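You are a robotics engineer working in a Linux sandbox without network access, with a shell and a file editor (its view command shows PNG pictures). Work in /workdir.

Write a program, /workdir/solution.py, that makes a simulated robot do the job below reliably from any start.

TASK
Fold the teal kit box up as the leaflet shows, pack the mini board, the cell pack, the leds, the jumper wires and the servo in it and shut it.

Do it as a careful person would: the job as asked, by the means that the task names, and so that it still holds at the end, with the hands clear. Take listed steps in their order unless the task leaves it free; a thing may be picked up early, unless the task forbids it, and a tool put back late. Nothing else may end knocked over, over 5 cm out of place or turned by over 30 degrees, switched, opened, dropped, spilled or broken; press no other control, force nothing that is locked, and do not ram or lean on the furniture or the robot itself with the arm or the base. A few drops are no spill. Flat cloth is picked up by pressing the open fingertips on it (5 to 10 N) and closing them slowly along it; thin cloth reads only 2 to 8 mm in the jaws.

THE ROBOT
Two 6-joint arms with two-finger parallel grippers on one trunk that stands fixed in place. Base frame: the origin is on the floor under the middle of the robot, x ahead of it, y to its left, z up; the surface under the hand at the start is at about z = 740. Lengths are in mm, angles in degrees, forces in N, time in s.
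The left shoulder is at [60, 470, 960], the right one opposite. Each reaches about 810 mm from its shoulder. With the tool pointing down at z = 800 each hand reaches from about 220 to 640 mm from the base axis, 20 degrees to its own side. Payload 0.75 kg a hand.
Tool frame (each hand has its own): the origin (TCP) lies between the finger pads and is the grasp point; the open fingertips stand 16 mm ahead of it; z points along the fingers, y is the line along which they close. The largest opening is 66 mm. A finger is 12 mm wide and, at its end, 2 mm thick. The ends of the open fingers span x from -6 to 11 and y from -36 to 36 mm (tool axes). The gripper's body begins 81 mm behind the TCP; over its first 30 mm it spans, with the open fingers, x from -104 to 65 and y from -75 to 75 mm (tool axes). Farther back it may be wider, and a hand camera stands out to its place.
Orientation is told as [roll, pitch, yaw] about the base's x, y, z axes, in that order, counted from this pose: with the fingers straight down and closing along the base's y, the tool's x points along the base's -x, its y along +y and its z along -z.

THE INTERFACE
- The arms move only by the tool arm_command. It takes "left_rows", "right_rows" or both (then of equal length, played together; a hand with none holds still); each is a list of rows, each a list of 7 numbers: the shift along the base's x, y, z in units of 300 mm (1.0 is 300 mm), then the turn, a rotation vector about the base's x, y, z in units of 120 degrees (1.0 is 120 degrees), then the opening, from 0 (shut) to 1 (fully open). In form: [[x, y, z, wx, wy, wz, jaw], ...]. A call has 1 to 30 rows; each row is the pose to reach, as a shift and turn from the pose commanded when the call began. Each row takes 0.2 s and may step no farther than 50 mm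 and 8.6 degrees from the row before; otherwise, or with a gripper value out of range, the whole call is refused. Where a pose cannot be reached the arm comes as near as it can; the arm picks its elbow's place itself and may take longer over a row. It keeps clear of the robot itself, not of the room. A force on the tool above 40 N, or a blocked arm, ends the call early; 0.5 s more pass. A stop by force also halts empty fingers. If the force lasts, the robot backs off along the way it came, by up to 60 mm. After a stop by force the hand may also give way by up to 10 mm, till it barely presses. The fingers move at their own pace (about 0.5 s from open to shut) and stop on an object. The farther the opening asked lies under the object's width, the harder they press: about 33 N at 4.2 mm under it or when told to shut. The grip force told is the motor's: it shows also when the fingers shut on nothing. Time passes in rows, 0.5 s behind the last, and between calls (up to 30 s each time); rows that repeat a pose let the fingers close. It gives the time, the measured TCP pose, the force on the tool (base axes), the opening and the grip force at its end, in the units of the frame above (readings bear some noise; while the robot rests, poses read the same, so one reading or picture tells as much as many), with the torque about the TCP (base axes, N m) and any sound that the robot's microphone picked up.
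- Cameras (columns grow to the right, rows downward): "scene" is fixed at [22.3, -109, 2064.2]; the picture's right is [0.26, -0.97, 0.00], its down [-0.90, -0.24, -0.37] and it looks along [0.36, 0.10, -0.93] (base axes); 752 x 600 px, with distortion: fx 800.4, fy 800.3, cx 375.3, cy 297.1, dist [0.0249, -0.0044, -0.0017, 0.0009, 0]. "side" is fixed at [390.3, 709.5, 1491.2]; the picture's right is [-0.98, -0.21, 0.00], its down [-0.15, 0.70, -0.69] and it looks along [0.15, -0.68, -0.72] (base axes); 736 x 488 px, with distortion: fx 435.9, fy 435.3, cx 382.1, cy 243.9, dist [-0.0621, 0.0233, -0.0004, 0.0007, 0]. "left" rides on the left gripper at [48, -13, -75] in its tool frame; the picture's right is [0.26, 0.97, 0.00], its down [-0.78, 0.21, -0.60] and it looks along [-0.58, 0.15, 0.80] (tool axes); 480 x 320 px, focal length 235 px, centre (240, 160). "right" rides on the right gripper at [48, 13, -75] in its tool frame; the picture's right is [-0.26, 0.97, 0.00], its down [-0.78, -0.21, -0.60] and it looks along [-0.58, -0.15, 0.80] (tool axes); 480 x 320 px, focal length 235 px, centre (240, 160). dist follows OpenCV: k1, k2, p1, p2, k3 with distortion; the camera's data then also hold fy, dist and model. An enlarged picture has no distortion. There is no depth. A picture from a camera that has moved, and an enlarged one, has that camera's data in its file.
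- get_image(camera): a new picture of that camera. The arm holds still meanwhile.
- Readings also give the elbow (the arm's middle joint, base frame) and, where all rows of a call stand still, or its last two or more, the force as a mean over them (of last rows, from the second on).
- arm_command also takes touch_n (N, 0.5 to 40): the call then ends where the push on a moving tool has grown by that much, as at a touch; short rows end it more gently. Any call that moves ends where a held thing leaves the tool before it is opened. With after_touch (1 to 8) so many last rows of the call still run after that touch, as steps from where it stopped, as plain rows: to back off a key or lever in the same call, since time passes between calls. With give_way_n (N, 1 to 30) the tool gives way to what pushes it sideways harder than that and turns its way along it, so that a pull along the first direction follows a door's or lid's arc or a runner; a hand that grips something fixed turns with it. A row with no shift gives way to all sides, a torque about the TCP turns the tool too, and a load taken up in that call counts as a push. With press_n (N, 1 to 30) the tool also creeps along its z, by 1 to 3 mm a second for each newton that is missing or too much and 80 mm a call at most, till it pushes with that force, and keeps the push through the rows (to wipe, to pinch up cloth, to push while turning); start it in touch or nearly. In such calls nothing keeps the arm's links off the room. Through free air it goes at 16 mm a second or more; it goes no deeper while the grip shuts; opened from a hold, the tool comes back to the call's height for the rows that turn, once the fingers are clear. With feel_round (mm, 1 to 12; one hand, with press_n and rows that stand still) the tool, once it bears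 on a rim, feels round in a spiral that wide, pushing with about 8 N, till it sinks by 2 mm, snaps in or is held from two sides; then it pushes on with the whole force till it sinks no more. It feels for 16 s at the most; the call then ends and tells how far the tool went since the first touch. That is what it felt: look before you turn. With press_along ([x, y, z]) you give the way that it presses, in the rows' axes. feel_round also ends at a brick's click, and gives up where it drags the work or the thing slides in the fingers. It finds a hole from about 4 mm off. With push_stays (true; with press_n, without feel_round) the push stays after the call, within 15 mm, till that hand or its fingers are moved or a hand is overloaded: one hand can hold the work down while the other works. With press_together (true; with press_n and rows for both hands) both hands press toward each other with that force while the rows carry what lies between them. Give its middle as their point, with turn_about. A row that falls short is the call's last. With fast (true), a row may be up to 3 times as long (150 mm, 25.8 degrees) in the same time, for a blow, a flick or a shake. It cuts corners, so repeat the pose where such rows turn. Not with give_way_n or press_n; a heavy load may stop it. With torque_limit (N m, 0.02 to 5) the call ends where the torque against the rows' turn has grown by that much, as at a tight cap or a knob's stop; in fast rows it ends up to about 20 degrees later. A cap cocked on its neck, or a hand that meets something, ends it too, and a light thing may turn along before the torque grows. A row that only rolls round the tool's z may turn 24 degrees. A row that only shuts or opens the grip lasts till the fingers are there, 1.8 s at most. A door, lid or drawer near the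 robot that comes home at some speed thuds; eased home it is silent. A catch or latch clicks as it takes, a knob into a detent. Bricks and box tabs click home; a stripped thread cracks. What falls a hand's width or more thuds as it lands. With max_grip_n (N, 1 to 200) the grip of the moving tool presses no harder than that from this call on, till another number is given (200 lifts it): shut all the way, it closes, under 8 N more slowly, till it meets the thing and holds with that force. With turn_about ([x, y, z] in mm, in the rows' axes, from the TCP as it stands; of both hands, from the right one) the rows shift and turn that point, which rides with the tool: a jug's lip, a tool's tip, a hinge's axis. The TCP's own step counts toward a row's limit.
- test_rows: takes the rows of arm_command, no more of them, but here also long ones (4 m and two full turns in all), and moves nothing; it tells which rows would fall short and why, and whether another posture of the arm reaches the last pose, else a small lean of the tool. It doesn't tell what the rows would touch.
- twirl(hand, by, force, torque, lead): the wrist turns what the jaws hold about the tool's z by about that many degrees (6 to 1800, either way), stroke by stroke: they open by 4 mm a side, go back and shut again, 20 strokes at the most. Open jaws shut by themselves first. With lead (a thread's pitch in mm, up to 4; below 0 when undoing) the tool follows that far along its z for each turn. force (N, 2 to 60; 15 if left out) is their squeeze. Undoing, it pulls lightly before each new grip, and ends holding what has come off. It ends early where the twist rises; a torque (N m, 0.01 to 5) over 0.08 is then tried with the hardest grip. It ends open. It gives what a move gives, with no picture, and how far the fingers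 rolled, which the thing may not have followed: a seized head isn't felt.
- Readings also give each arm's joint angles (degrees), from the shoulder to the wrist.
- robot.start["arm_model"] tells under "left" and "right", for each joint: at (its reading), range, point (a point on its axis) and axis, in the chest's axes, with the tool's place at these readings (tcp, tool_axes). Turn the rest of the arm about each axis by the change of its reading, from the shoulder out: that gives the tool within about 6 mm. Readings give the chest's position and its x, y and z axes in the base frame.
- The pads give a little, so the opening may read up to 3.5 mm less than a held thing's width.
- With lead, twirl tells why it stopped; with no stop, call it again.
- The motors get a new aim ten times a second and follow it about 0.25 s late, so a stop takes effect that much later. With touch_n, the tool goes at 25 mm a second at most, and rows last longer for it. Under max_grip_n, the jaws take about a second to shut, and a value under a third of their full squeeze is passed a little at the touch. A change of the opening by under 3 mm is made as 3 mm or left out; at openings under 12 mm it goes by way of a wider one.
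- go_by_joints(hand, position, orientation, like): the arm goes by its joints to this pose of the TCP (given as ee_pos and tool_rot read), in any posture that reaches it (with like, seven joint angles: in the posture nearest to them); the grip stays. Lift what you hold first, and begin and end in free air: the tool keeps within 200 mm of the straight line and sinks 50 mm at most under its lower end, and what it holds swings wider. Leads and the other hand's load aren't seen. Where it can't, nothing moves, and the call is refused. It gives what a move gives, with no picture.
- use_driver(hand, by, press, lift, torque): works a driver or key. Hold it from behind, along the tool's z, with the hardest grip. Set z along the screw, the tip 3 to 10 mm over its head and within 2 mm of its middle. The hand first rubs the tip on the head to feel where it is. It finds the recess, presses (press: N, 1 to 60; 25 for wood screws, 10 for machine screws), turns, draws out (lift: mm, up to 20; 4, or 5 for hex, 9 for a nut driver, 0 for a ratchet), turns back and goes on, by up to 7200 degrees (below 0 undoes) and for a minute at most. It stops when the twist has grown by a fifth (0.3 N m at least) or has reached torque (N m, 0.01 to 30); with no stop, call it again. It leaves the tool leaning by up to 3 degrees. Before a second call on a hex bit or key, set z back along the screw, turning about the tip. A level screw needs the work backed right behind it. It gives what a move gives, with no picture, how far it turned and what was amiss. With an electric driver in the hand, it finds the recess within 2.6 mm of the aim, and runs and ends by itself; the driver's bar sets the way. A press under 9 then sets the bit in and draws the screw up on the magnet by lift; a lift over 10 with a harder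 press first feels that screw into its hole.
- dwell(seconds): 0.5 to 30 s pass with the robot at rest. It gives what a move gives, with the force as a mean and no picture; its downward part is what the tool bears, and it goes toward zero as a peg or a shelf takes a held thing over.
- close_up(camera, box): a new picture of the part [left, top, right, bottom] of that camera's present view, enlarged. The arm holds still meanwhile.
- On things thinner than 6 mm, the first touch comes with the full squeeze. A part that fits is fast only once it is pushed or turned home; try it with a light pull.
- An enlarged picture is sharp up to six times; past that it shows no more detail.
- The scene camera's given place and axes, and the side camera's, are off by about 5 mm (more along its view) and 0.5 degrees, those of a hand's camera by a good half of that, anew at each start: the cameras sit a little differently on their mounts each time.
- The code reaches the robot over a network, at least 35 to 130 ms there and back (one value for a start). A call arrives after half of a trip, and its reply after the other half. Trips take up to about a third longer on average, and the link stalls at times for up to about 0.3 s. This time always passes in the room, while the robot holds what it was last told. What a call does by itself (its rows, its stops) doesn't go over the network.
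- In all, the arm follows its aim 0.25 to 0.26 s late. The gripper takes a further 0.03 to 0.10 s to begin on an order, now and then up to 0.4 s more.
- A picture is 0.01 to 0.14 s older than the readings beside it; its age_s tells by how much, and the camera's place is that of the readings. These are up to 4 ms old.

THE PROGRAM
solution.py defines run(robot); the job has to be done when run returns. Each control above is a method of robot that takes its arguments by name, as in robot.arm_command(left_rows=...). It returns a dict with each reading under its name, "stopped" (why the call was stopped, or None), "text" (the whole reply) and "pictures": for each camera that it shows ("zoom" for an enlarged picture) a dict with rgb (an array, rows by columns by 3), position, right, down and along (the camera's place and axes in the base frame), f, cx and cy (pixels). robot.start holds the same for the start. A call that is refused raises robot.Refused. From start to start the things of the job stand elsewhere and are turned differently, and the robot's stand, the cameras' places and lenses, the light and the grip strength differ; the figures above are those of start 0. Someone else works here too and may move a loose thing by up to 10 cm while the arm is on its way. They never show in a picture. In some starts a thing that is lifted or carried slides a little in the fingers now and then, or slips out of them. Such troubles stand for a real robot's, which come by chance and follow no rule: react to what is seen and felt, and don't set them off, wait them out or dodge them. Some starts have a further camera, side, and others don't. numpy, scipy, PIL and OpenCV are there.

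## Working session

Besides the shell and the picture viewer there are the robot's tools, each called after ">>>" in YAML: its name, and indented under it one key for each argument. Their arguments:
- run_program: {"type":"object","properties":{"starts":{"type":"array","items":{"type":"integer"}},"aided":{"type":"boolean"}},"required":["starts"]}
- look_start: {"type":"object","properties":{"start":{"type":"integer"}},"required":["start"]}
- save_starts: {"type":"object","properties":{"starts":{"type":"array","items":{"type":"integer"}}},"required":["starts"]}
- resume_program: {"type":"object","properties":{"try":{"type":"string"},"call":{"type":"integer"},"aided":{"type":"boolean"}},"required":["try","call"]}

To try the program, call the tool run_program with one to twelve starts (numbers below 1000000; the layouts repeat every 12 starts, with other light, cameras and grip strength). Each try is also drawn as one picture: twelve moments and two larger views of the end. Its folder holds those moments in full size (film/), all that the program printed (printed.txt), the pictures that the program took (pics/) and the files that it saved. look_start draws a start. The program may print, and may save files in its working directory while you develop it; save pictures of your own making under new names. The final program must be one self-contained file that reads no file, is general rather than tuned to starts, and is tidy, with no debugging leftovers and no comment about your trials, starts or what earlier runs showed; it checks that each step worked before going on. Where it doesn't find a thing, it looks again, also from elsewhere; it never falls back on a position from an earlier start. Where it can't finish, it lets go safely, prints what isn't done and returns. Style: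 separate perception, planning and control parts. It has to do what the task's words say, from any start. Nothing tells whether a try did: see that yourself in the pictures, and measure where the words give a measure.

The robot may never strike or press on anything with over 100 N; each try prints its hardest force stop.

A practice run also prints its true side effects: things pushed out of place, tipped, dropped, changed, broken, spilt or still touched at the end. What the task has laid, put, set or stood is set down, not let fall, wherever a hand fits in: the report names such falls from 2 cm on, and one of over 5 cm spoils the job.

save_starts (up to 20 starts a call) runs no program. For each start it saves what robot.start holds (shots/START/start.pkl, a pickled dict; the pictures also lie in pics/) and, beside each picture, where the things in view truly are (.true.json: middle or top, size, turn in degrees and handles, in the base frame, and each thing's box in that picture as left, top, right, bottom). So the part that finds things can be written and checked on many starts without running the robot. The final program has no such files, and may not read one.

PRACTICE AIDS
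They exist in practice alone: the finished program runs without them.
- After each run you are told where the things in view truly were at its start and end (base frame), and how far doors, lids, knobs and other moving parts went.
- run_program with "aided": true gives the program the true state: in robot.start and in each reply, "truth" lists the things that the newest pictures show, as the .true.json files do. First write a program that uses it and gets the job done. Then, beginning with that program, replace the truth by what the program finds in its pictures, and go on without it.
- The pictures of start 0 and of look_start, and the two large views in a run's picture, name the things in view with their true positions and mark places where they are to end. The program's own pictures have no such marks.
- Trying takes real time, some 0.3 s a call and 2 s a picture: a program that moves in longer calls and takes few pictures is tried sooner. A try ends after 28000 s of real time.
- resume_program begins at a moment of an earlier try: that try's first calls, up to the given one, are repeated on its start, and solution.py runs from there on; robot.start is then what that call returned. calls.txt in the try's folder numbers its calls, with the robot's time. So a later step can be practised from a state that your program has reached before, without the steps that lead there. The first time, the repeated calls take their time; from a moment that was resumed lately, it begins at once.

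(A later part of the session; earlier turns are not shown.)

```bash
cd /workdir && ls && cat src/f_fold.py
```

```text
built_055.py
dev
old
pics
runs
shots
solution.py
src
src_047
src_051
src_056
src_064
start0

# ======================================================================== folding

PUSHES = ((9.5, 11), (8, 9.5))      # newtons on a flap's edge, in a first and in a second attempt


class Folder:
    """The hand movements that fold and shut the box. One hand holds it down while the other works."""

    def __init__(self, rig, eyes):
        self.rig, self.eyes = rig, eyes

    @property
    def box(self):
        return self.eyes.box

    def expect(self, folds):
        self.eyes.box = self.box.folded(folds)

    def press(self, hand, u, v, tilt, force, height, level=0.0, look=True):
        """Set the shut fingertips on the card and press. tilt: the lean toward u and v, and the closing azimuth."""
        arm = self.rig.arms[hand]
        (u, v, _), R = plan_press(arm, self.box, np.array([u, v, level]), tilt, height)
        self.rig.travel(hand, arm.nearest(self.box.at(u, v, height), R), R, 0, height)
        if look:
            self.eyes.see_unmoved()
        spot = self.box.at(u, v, level + low_corner(R))
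        self.rig.move(**{hand: Aim(spot + 14 * Z)})
        self.rig.move(speed=30, **{hand: [Aim(spot + 1.5 * Z), Aim(force=-force * Z)]})

    def hold(self, *where, **how):
        """Press the box down, and make sure that it has stayed in its place."""
        self.press(*where, **how)
        self.eyes.see_unmoved()

    def work(self, hand, aims, speed=90, weight=16):
        """Move one hand, while the other, which holds the box, takes up its push."""
        aims = [Aim(force=0).after(aim) if aim.force is None else aim for aim in aims]
        counter = [Aim(force=aim.force * [-0.7, -0.7, 0] - weight * Z) for aim in aims]
        self.rig.move(speed=speed, **{hand: aims, OTHER[hand]: counter})

    def profile(self, v, z, tilt, jaw, push=0.0, lift=0.0, finger=1, forward=0.0):
        """An aim in the box's middle plane, for the finger on the +v (1) or the -v (-1) side.

        The hand leans toward +v by tilt, and exerts push along +v and lift upward.
        """
        R = lean(self.box, forward, tilt, 90)
        return Aim(self.box.at(0, v, z) - finger * R[:, 1] * jaw / 2, R, jaw, self.box.dir(0, push, lift))

    # ---------------------------------------------------------------- moving the box

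    def touch(self, hand):
        """Press lightly on the hand's own end of the blank; gives the joints and the fingertips' true height."""
        box, arm = self.box, self.rig.arms[hand]
        if hand == "left":
            self.press(hand, 0, 200, (-6, 12, 90), 7, 100)
        else:       # in the middle of a flat panel, since a fingertip sticks in a crease
            v = next((v for v, bent in ((-174, max(box["front wall"], box["wall top"])), (-111, box["front wall"]))
                      if bent < 12 and box.at(0, v, 0)[0] > 290), 0)
            self.press(hand, 0, v, (-6, -18, 45 if v else 0), 7, 100)
        return arm.q.copy(), TABLE + CARD + low_corner(arm.R) + 0.5

    def drag(self, path):
        """Slide the blank through some frames under the fingertips of both hands."""
        rig = self.rig
        for hand in HANDS:
            self.touch(hand)
        self.eyes.see_unmoved()
        for frame in path + path[-1:] * 2:
            if self.box.is_near(frame, 4, 1.5):
                continue
            goals = {h: frame.at(self.box.local(arm.tip)) for h, arm in rig.arms.items()}
            for arm in rig.arms.values():
                arm.adopt()
            rig.move(speed=60, **{h: [Aim(force=unit(goals[h] - arm.tip + 1e-6) * 4.5 - 7 * Z), Aim(goals[h])]
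                                  for h, arm in rig.arms.items()})
            for _ in range(2):
                short = {h: (goals[h] - arm.tip) * [1, 1, 0] for h, arm in rig.arms.items()}
                if max(map(np.linalg.norm, short.values())) > 2:
                    rig.move(speed=60, **{h: Aim(arm.aim.tip + 1.2 * short[h]) for h, arm in rig.arms.items()})
            self.eyes.box = self.box.put(frame)
            self.eyes.look()
        for arm in rig.arms.values():
            arm.adopt()
        rig.move(**{h: [Aim(force=0), Aim(arm.tip + 90 * Z)] for h, arm in rig.arms.items()})

    def tow(self, path):
        """Slide the finished tray through some frames by its front wall."""
        rig, arm = self.rig, self.rig.right
        grip = np.array([0, -78, 44])
        R = least_lean(arm, lambda a: lean(self.box, -a, 0, 90), [f.at(grip) for f in [self.box] + path], 6, 20)
        rig.travel("right", self.box.at(grip) - 50 * R[:, 2], R, 40, 110)
        self.eyes.see_unmoved()
        start = self.box
        rig.move(speed=60, hold=3, right=[Aim(start.at(grip)), Aim(jaw=0, force=-Z)])
        rig.move(speed=60, hold=2, right=[Aim(f.at(grip), f.R @ start.R.T @ R) for f in path])
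        self.eyes.box = start.put(path[-1])
        rig.move(hold=2, right=Aim(jaw=36, force=0))
        rig.back_off("right", 50)

    # ---------------------------------------------------------------- flaps

    def lift_edge(self, hand, edge, inward, width, R, push, peak, stiffness):
        """Raise a flap that lies flat: one fingertip pushes on its edge and takes it up by friction.

        The flap then keeps a slant, so that a finger gets under it. Gives whether the finger kept its hold.
        """
        rig, arm = self.rig, self.rig.arms[hand]
        to_middle = R[:, 1] * np.sign(R[:, 1] @ inward) * OPENING / 2 + low_corner(R) * Z
        outside, down = edge - 7 * inward + to_middle, Z
        rig.travel(hand, outside + 10 * Z, R, OPENING, 80)
        rig.move(speed=30, **{hand: Aim(outside - Z, force=-2 * Z)})
        if Plan.read(self.eyes.table.inside, edge) < 8 or (arm.tip - outside)[2] < -4:      # over the table's edge
            down, level = 0 * Z, outside[2] - 3
            rig.move(speed=30, **{hand: Aim(outside - 3 * Z, force=0)})
        else:
            level = arm.tip[2] - 1.5
        rig.move(speed=30, **{hand: Aim(np.r_[outside[:2], level] + 7 * inward, force=5 * inward - down)})
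        arm.adopt()
        rig.move(**{hand: Aim(force=push * inward - down), OTHER[hand]: Aim(force=-0.7 * push * inward - 18 * Z)})
        start, path = arm.tip, []
        for a in np.linspace(0, peak, 11)[1:]:
            along, normal = inward * cos(a) - Z * sin(a), inward * sin(a) + Z * cos(a)
            path.append(Aim(start + width * (inward - along), force=push * along + min(a, 20) * stiffness * normal))
        rig.move(**{hand: path})
        held = (arm.tip - arm.aim.tip) @ inward < 12 and (arm.tip - arm.aim.tip) @ along < 4.5
        height = max(20, 0.8 * (arm.tip - to_middle - edge)[2])
        rig.move(**{hand: [Aim(arm.aim.tip - 8 * inward, force=0), Aim(edge - 5 * inward + height * Z + to_middle)],
                    OTHER[hand]: Aim(force=-14 * Z)})
        return held

    def fold_over(self, hand, hinge, inward, width, R, top, forces):
        """Take a slanting flap over to the angle top, far past upright, since it springs back by half."""
        rig, arm = self.rig, self.rig.arms[hand]
        y, lift = R[:, 1] * np.sign(R[:, 1] @ inward), low_corner(R) * Z

        def aim(a, force):
            inset, jaw = np.interp(a, [16, 90, 120], [13, 15, 10]), np.interp(a, [50, 100, 140], [66, 40, 30])
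            if a <= 90:
                point = hinge - inward * (1.5 + width * cos(a)) + Z * (width * sin(a) - inset)
                push = inward + 0.3 * cos(a) * Z
            else:
                push = inward * sin(a) + Z * cos(a)
                point = hinge + (width - inset) * (Z * sin(a) - inward * cos(a)) - 1.5 * push
            return Aim(point + y * jaw / 2 + lift, jaw=jaw, force=force * push)

        def felt():
            p = arm.tip - y * arm.aim.jaw / 2 - lift - hinge
            return np.degrees(np.arctan2(p[2], -p @ inward) + np.arcsin(1.5 / np.hypot(p[2], p @ inward)))

        outside = hinge - inward * (width + 6) + y * OPENING / 2 + lift
        rig.move(**{hand: [Aim(outside + 28 * Z, R), Aim(outside), Aim(outside + 6 * inward, force=3 * inward)]})
        self.work(hand, [aim(a, max(3.5, 0.044 * a + 0.8)) for a in np.linspace(16, 138, 14)], 130, 14)
        angle, before = 138, 0
        with contextlib.suppress(Trouble):      # a stop by force means that the flap lies on the card
            for force in forces:
                if felt() > top - 6 or top - 12 < felt() < before + 1 or np.linalg.norm(arm.force) > 33:
                    break
                angle, before = min(max(felt(), 128) + 10, top), felt()
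                self.work(hand, [aim(angle, force)], 130, 14)
        self.work(hand, [aim(a, max(0, (a - 90) * 0.1)) for a in np.linspace(angle - 10, 80, 8)], 130, 14)
        rig.rise(hand, 85)

    def fold_wall(self, s, attempt):
        """Fold up a side wall: s is -1 for the near one and 1 for the far one."""
        hand, name = "left" if s > 0 else "right", f"{SIDE[s]} wall"
        arm, holder, outward = self.rig.arms[hand], OTHER[hand], 5 if s > 0 else 11

        def axes(more):
            return lambda a: lean(self.box, (outward + more) * s, a * s, ACROSS[hand])

        flat = self.box[name] < 25
        if flat:
            self.hold(holder, -32 * s, 46 * s, (0, -32 * s, -90 * s), 18, 85)
            box = self.box
            R = least_lean(arm, axes(0), [box.at(124 * s, 58 * s, 0), box.at(112 * s, 58 * s, 35)])
            for push in PUSHES[attempt % 2]:
                if self.lift_edge(hand, box.at(149.5 * s, 58 * s, 0), box.dir(-s, 0, 0), 58, R, push, 40, 0.27):
                    break
            self.expect({name: 16, **{f"{SIDE[s]} {end} ear": 0 for end in END.values()}})
        self.hold(holder, -50 * s, -32 * s, (-6 * s, -22 * s, ACROSS[hand]), 16, 30 if flat else 85, look=not flat)
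        box = self.box
        R = least_lean(arm, axes(2), [box.at(u * s, 45 * s, z) for u, z in ((124, 0), (124, 40), (40, 45))], 16)
        if not flat:
            self.rig.travel(hand, box.at(124 * s, 45 * s, 75), R, OPENING, 100)
        self.fold_over(hand, box.at(WALL_U * s, 45 * s, 1.5), box.dir(-s, 0, 0), 58, R, 165 + 2 * min(attempt, 2),
                       (11, 14, 17, 20, 23, 26))
        self.expect({name: 87, **{f"{SIDE[s]} {end} ear": -38 for end in END.values()}})

    def fold_wing(self, s, attempt):
        """Fold up a wing of the lid with the left hand."""
        name, arm, outward = f"{SIDE[s]} wing", self.rig.left, 6 if s > 0 else 9

        def axes(more):
            return lambda a: lean(self.box, (outward + more) * s, a, 180)

        self.hold("right", -45 * s, 206, (0, -35, 180 + 90 * s), 18, 85)
        box = self.box
        if box[name] < 25:
            R = least_lean(arm, axes(0), [box.at(112 * s, 218, 0), box.at(100 * s, 218, 35)])
            for push in PUSHES[attempt % 2]:
                if self.lift_edge("left", box.at(136.8 * s, 218, 0), box.dir(-s, 0, 0), FLAP_WIDTH, R, push, 44, 0.27):
                    break
        R = least_lean(arm, axes(2), [box.at(u * s, 218, z) for u, z in ((112, 0), (112, 40), (40, 45))], 16, 6)
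        if box[name] >= 25:
            self.rig.travel("left", box.at(112 * s, 245, 65), R, OPENING, 100)
        self.fold_over("left", box.at(LID_U * s, 245, 1.5), box.dir(-s, 0, 0), FLAP_WIDTH, R, 175 + 2 * min(attempt, 2),
                       (6, 7, 8, 10, 12, 15))
        self.expect({name: 88})

    def fold_ear(self, s, f):
        """Turn an ear in: s tells the side, f the end (-1 front, 1 back)."""
        hand, name = "left" if f > 0 else "right", f"{SIDE[s]} {END[f]} ear"
        rig, arm = self.rig, self.rig.arms[hand]
        self.hold(OTHER[hand], 0, -40 * f, (0, -24 * f, ACROSS[hand]), 16, 100)
        box, slant = self.box, cos(self.box[f"{SIDE[s]} wall"])
        extremes = ((110, 125, 10), (110, 125, 70), (20, 55, 10), (95, 40, 28), (90, 45, 70))
        R = least_lean(arm, lambda a: lean(box, 0, a * f, ACROSS[hand]),
                       [box.at(s * u, f * v, z) for u, v, z in extremes], 20)
        y = R[:, 1] * np.sign(R[:, 1] @ box.dir(s, 0, 0))

        def aim(a, radius, z, gap, jaw, finger, force=0.0):
            """The outer (1) or inner (-1) finger, a gap behind the ear that stands at the angle a."""
            along, normal = box.dir(-s * sin(a), f * cos(a), 0), box.dir(-s * cos(a), -f * sin(a), 0)
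            point = box.at(s * (WALL_U + z * slant), f * EAR_V, z) + radius * along - gap * normal
            return Aim(point - finger * y * (jaw / 2 + 1), R, jaw, force * normal)

        above = aim(42, 42, 28, 16, OPENING, -1).tip - 42 * R[:, 2]
        if box[name] < 35:
            rig.travel(hand, aim(0, 34, 12, 52, OPENING, 1).tip, R, OPENING, 70)
            rig.move(speed=80, **{hand: [
                *(aim(a, 46, 12, np.interp(a, [0, 90], [0, 8]), np.interp(a, [60, 100], [66, 20]), 1, 2 + 0.012 * a)
                  for a in range(-30, 106, 15)),
                *(aim(a, 46, 12, 10, 20, 1) for a in (90, 70, 50)),
                Aim(aim(50, 46, 12, 14, 20, 1).tip - 58 * R[:, 2]), Aim(above, jaw=OPENING)]})
        else:
            rig.travel(hand, above, R, OPENING, 80)
        rig.move(speed=80, **{hand: [Aim(above + 42 * R[:, 2])] + [aim(a, 42, 28, 9, OPENING, -1, 0.06 * (a - 56))
                                                                   for a in range(60, 121, 15)]})

        def beside_wall(gap, dv=0, dz=0):
            return box.at(s * (WALL_U + 28 * slant - gap), f * (EAR_V - 34 + dv), 28 + dz)

        rig.move(speed=40, hold=2, **{hand: [Aim(beside_wall(10), jaw=44, force=0), Aim(beside_wall(4), jaw=12)]})
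        rig.move(speed=80, **{hand: [Aim(beside_wall(16), jaw=56), Aim(beside_wall(16, 20, 46)),
                                     Aim(beside_wall(12, 70, 50))]})
        self.expect({name: 88})

    # ---------------------------------------------------------------- the front wall

    def front(self, v, z, tilt, jaw, push=0.0, lift=0.0):
        """An aim for the right hand's outer finger at the front wall; the hand leans outward by tilt."""
        return self.profile(v, z, -tilt, jaw, push, lift, -1, -14 * np.clip(1 - tilt / 35, 0, 1))

    def crease_wall_top(self, attempt):
        """Bend the inner wall up on the wall's top, while the front wall is held flat."""
        self.hold("left", 0, -103, (0, 38, 180), 16, 130)
        box = self.box
        for push in PUSHES[attempt % 2]:
            if self.lift_edge("right", box.at(0, -INNER_END, 0), box.dir(0, 1, 0), 60, lean(box, 0, -12, 90),
                              push + 1, 58, 0.2):
                break
        path = [(-222, 40, 35, 0), (-212, 4.5, 35, 0), (-196, 4.5, 35, 0, 3)]
        path += [(-142 - 47 * cos(a) - 2 * sin(a), 4 + 47 * sin(a) - 2 * cos(a), 35, 0, 3 * sin(a), 3 * cos(a))
                 for a in range(15, 131, 15)]
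        self.work("right", [self.front(*p) for p in path + [(-150, 70, 35, 0), (-195, 85, 45, 0)]])
        self.rig.back_off("left", 70)
        self.expect({"wall top": 50})

    def square_walls(self, sides, attempt):
        """Nudge side walls upright, so that the inner wall goes down between them."""
        self.hold("left", 0, 42, (0, 24, 180), 16, 100)
        box = self.box
        R = lean(box, -10, -20, 180)
        for s in sides:
            def beside(gap, dv=0, dz=0):
                return box.at(s * (WALL_U - OPENING / 2 + gap), -35 + dv, 44 + dz)

            wide = 14 + WALL_WIDTH * cos(box[f"{SIDE[s]} wall"])
            self.rig.travel("right", beside(wide, -10, 45), R, OPENING, 100)
            self.rig.move(right=Aim(beside(wide)))
            self.rig.move(speed=40, right=Aim(beside(-2), force=box.dir(-(2 + min(attempt, 2)) * s, 0, 0)))
            self.rig.move(right=[Aim(beside(14), force=0), Aim(beside(14, -10, 56))])
            self.expect({f"{SIDE[s]} wall": 88})

    def fold_front(self, attempt):
        """Raise the front wall, roll the inner wall over the ears, and press its tabs into their slots."""
        def on_wall(a, radius):
            return -WALL_V - radius * cos(a) - 2.5 * sin(a), 1.5 + radius * sin(a) - 2.5 * cos(a)

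        def astride(inner, outer, *force):
            dv, dz = np.subtract(inner, outer)
            return self.front(*outer, np.degrees(np.arctan2(dz, dv)), np.hypot(dv, dz), *force)

        self.hold("left", 0, 42, (0, 24, 180), 16, 100)
        start = self.front(-205, 50, 55, 66)
        self.rig.travel("right", start.tip, start.R, OPENING, 130)
        if self.box["front wall"] < 80:
            self.rig.clicks = 0
        if self.box["wall top"] + self.box["inner wall"] < 75:
            path = [(-185, 14, 55, 66), (-165, 6, 55, 66), (-138, 6, 55, 66, 3)]
            path += [(*on_wall(a, 57), 55, 66, 3, 2 * cos(a)) for a in (10, 20, 30)]
            path += [(*on_wall(a, 55), 94 - a, 66, 4 * sin(a), 2 * cos(a)) for a in (45, 60, 75, 88)]
            path += [(*on_wall(75, 57), 12, 66), (-112, 112, 12, 66), (-165, 125, 30, 30)]
            self.work("right", [self.front(*p) for p in path])
            self.expect({"front wall": 45, "wall top": 50})
            self.work("right", [astride((-150, 130), (-180, 105)), astride((-150, 90), (-180, 62)),
                                astride((-123, 87), (-160, 52), 2)])
            for step in (((-93, 93), (-133, 53), 2, -1), ((-69, 91), (-109, 51), 2, -1)):
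                self.work("right", [astride(*step)])
        else:       # the inner wall is bent over already, so only the front wall is there to push on
            self.work("right", [self.front(-160, 18, 60, 66)]
                      + [self.front(*on_wall(a, 40), 58, 66, 3 * sin(a), 2 * cos(a)) for a in (25, 45, 60, 75)])
        for step in (((-46, 83), (-84, 42), 4, -1), ((-38, 66), (-82, 40), 4, -3), ((-37, 52), (-82, 36), 3, -4),
                     ((-41, 38), (-82, 30), 2, -4), ((-52, 24), (-82, 22), 2, -3)):
            self.work("right", [astride(*step)])
        self.expect({"front wall": 90, "wall top": 90, "inner wall": 90})
        home = any(self.pinch_inner_wall(roll) for roll in (8, 8, 10, 12, 14))
        self.work("right", [self.front(-88, 22, 0, 24), self.front(-88, 85, 0, 24)])
        if not home:
            raise Trouble("the inner wall does not get to its slots")
        for u in (0, -45, 45):
            if self.rig.clicks < 2 or u == 0:
                self.press_wall_top(u, 16 + 3 * min(attempt, 2))

    def pinch_inner_wall(self, roll):
        """Pinch the inner wall against the front wall, rolling the hand to lift its tabs; whether it lies close."""
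        for pinch in ([(-80, 21, 3 - roll, 26, 4)] * 2, [(-79, 21, 3 - roll, 12, 4), (-79, 21, 3 - roll, 7, 4)],
                      [(-79, 21, 0, 7, 6)], [(-79, 21, roll - 3, 7, 8)], [(-79, 21, roll, 7, 8)],
                      [(-81, 22, 3, 5, 4), (-81, 22, -2, 5, 4)], [(-86, 22, 0, 22), (-86, 19, 0, 22)],
                      [(-81, 19, 0, 6)] * 3):
            self.work("right", [self.front(*p) for p in pinch])
        return self.rig.right.width < 10.5

    def press_wall_top(self, u, force):
        """Press the wall's top level, with the fingertips' ends across it."""
        over, top = self.box.at(u, -78, 85), self.box.at(u, -78, WALL_TOP)
        self.rig.move(speed=60, hold=2, right=[Aim(over, lean(self.box, -12, 0, 0), 0), Aim(top + 2 * Z),
                                               Aim(top, force=-force * Z)])
        self.rig.move(right=[Aim(force=0), Aim(over)])

    # ---------------------------------------------------------------- the lid

    def crease_tuck(self, attempt):
        self.hold("right", 0, 215, (0, -35, 270), 16, 90)
        box = self.box
        for push in PUSHES[attempt % 2]:
            if self.lift_edge("left", box.at(0, TUCK_V + FLAP_WIDTH, 0), box.dir(0, -1, 0), FLAP_WIDTH,
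                              lean(box, 0, 12, 90), push, 50, 0.27):
                break
        path = [(362, 40, 35, 0), (352, 4.5, 35, 0), (337, 4.5, 35, 0, -3)]
        path += [(TUCK_V + 38 * cos(a) + 3.5 * sin(a), 1.5 + 38 * sin(a) - 2 * cos(a), 35, 0, -4 * sin(a), 4 * cos(a))
                 for a in range(15, 106, 15)]
        self.work("left", [self.profile(*p) for p in path + [(315, 45, 35, 0), (360, 60, 45, 0)]])
        self.rig.back_off("right", 70)
        self.expect({"tuck": 50})

    def fold_back_wall(self):
        """Take the back wall upright by the lid; it then springs part of the way back."""
        def on_lid(a, radius):
            return WALL_V + radius * cos(a) + 2.5 * sin(a), 1.5 + radius * sin(a) - 2.5 * cos(a)

        self.hold("right", 0, 0, (0, -24, 0), 16, 110)
        start = self.profile(355, 50, 55, 66)
        self.rig.travel("left", start.tip, start.R, OPENING, 130)
        path = [(335, 9, 55, 66), (304, 9, 55, 66), *((*on_lid(a, 219), 55, 66, 0, 1) for a in (6, 12, 20, 32)),
                (*on_lid(18, 225), 55, 66), (310, 6.5, 55, 66), (275, 6.5, 55, 66),
                *((*on_lid(a, 192), 55, 66, -1, 1) for a in (10, 20, 30, 42, 55)),
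                *((*on_lid(a, 197), 48, 66, -1) for a in (68, 80, 98)), (*on_lid(75, 197), 50, 66),
                *((*on_lid(a, radius), 55, 66) for a, radius in ((55, 195), (35, 200), (30, 290)))]
        self.work("left", [self.profile(*p) for p in path])
        self.expect({"back wall": 31, "lid": 0})

    def shut_lid(self):
        """Bring the lid over with the left hand, guide the tuck in with the right, and press the lid home."""
        rig = self.rig

        def on_lid(back, lid, radius, gap=2.0):
            """A point (v, z) behind the lid, with the back wall and the lid at these folds."""
            a = back + lid
            return np.array([WALL_V + WALL_WIDTH * cos(back) + radius * cos(a) + gap * sin(a),
                             1.5 + WALL_WIDTH * sin(back) + radius * sin(a) - gap * cos(a)])

        def behind(point, tilt, *force):
            """The shut fingers at a point, leaning no more than keeps the gripper off the table."""
            steepest = np.degrees(np.arccos(max((22 - point[1]) / 116, -1))) - 39
            return self.profile(*point, min(tilt, steepest), 0, *force)

        def straddle(lid, weight):
            """One finger on the lid, the other behind the back wall, so that the box cannot slide away."""
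            point = on_lid(90, lid, 55)
            return self.profile(*point, np.degrees(np.arccos((85 - point[0]) / 65)), 65, -1, -weight, -1)

        def at_tuck(lid, slope, radius, force):
            along, normal = np.array([-sin(slope), cos(slope)]), np.array([-cos(slope), -sin(slope)])
            point = on_lid(90, lid, LID_LENGTH, 0) + radius * along - 2 * normal
            return Aim(self.box.at(0, *point), force=self.box.dir(0, *(force * normal)))

        def tuck_in(push):
            """Bend the tuck under and lower the lid. Gives whether it sank, and did not land on the front wall."""
            rig.move(speed=60, left=straddle(62, 3), right=self.profile(-135, 110, -20, 0))
            for p in ((-130, 88, -18, 0), (-100, 82, -18, 0, 1), (-80, 74, -20, 0, 3), (-60, 72, -28, 0, 5), (-42, 73, -40, 0, 6),(-30, 76, -48, 0, 6),
                      (-70, 74, -40, 0), (-125, 82, -40, 0), (-125, 120, -40, 0)):
                rig.move(speed=70, right=self.profile(*p))
            rig.move(speed=60, hold=1, right=[at_tuck(63, slope, 39, share * push)
                                              for slope, share in ((110, 0), (135, 0.15), (155, 0.6), (172, 1))])
            for lid, slope, radius in ((66, 176, 39), (70, 179, 37), (75, 179, 33)):
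                rig.move(speed=40, left=straddle(lid, 3), right=at_tuck(lid, slope, radius, push))
            rig.move(right=[Aim(box.at(0, -100, 85), force=0), Aim(box.at(0, -110, 130))])
            rig.move(speed=40, left=straddle(82, 4))
            return rig.left.tip[2] < rig.left.aim.tip[2] + 4

        self.hold("right", 0, -82, (0, -40, 0), 14, 110, level=WALL_TOP - 4)      # across the crease, not along it
        box = self.box
        back, lid = box["back wall"], box["lid"]
        if lid < 20:
            first = np.maximum(on_lid(back, lid, 125, 30), [0, 25])
            path = [behind(first + [85, 0], 70), behind(first, 70)]
            path += [behind(on_lid(a, lid, 130), np.interp(a, [40, 85], [70, 47]), -1)
                     for a in np.linspace(back, 90, 7)]
            path += [behind(on_lid(90, 5, 100, 3.5), 45, -1), behind(on_lid(90, 15, 70, 3.5), 45, -2),
                     self.profile(*on_lid(90, 35, 55), 42, 30, -3, -1, -1)]
        else:
            path = [behind(on_lid(back, lid, 30, 60), 45)]
            path += [behind(on_lid(a, min(lid, 45), 30), 45, -3) for a in np.linspace(back, 90, 4)]
        rig.travel("left", path[0].tip, path[0].R, 0, 220)
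        rig.move(speed=90, left=path[1:] + [self.profile(*on_lid(90, 48, 55), 40, 64, -3, -3, -1)])
        self.expect({"back wall": 90, "lid": 48})
        rig.right.adopt()
        rig.move(right=[Aim(force=0), Aim(box.at(0, -105, 88)), Aim(box.at(0, -135, 135)),
                        Aim(R=lean(box, 0, -40, 90))])
        try:
            if not any(tuck_in(push) for push in (5, 6.5, 8)):
                raise Trouble("the tuck does not go into the box")
            rig.move(right=[Aim(box.at(0, -55, 120)), Aim(box.at(0, -55, 85))])
            rig.move(speed=30, hold=1, left=straddle(90, 2), right=[Aim(box.at(0, -60, 63)), Aim(force=-8 * Z)])
        finally:        # a lid that springs open must not catch on the right hand
            rig.back_off("right", 40)
            rig.move(right=Aim(box.at(0, -165, 125)))
            rig.back_off("left", 70)
        self.expect({"back wall": 89, "lid": 92, "tuck": 87})
```

```bash
cd /workdir; wc -l src/*
```

```text
    10 src/0_head.txt
   214 src/a_base.py
   147 src/b_box.py
   475 src/c_see.py
   258 src/d_plan.py
   256 src/e_control.py
   441 src/f_fold.py
   118 src/g_pack.py
   220 src/h_job.py
  2139 total
```

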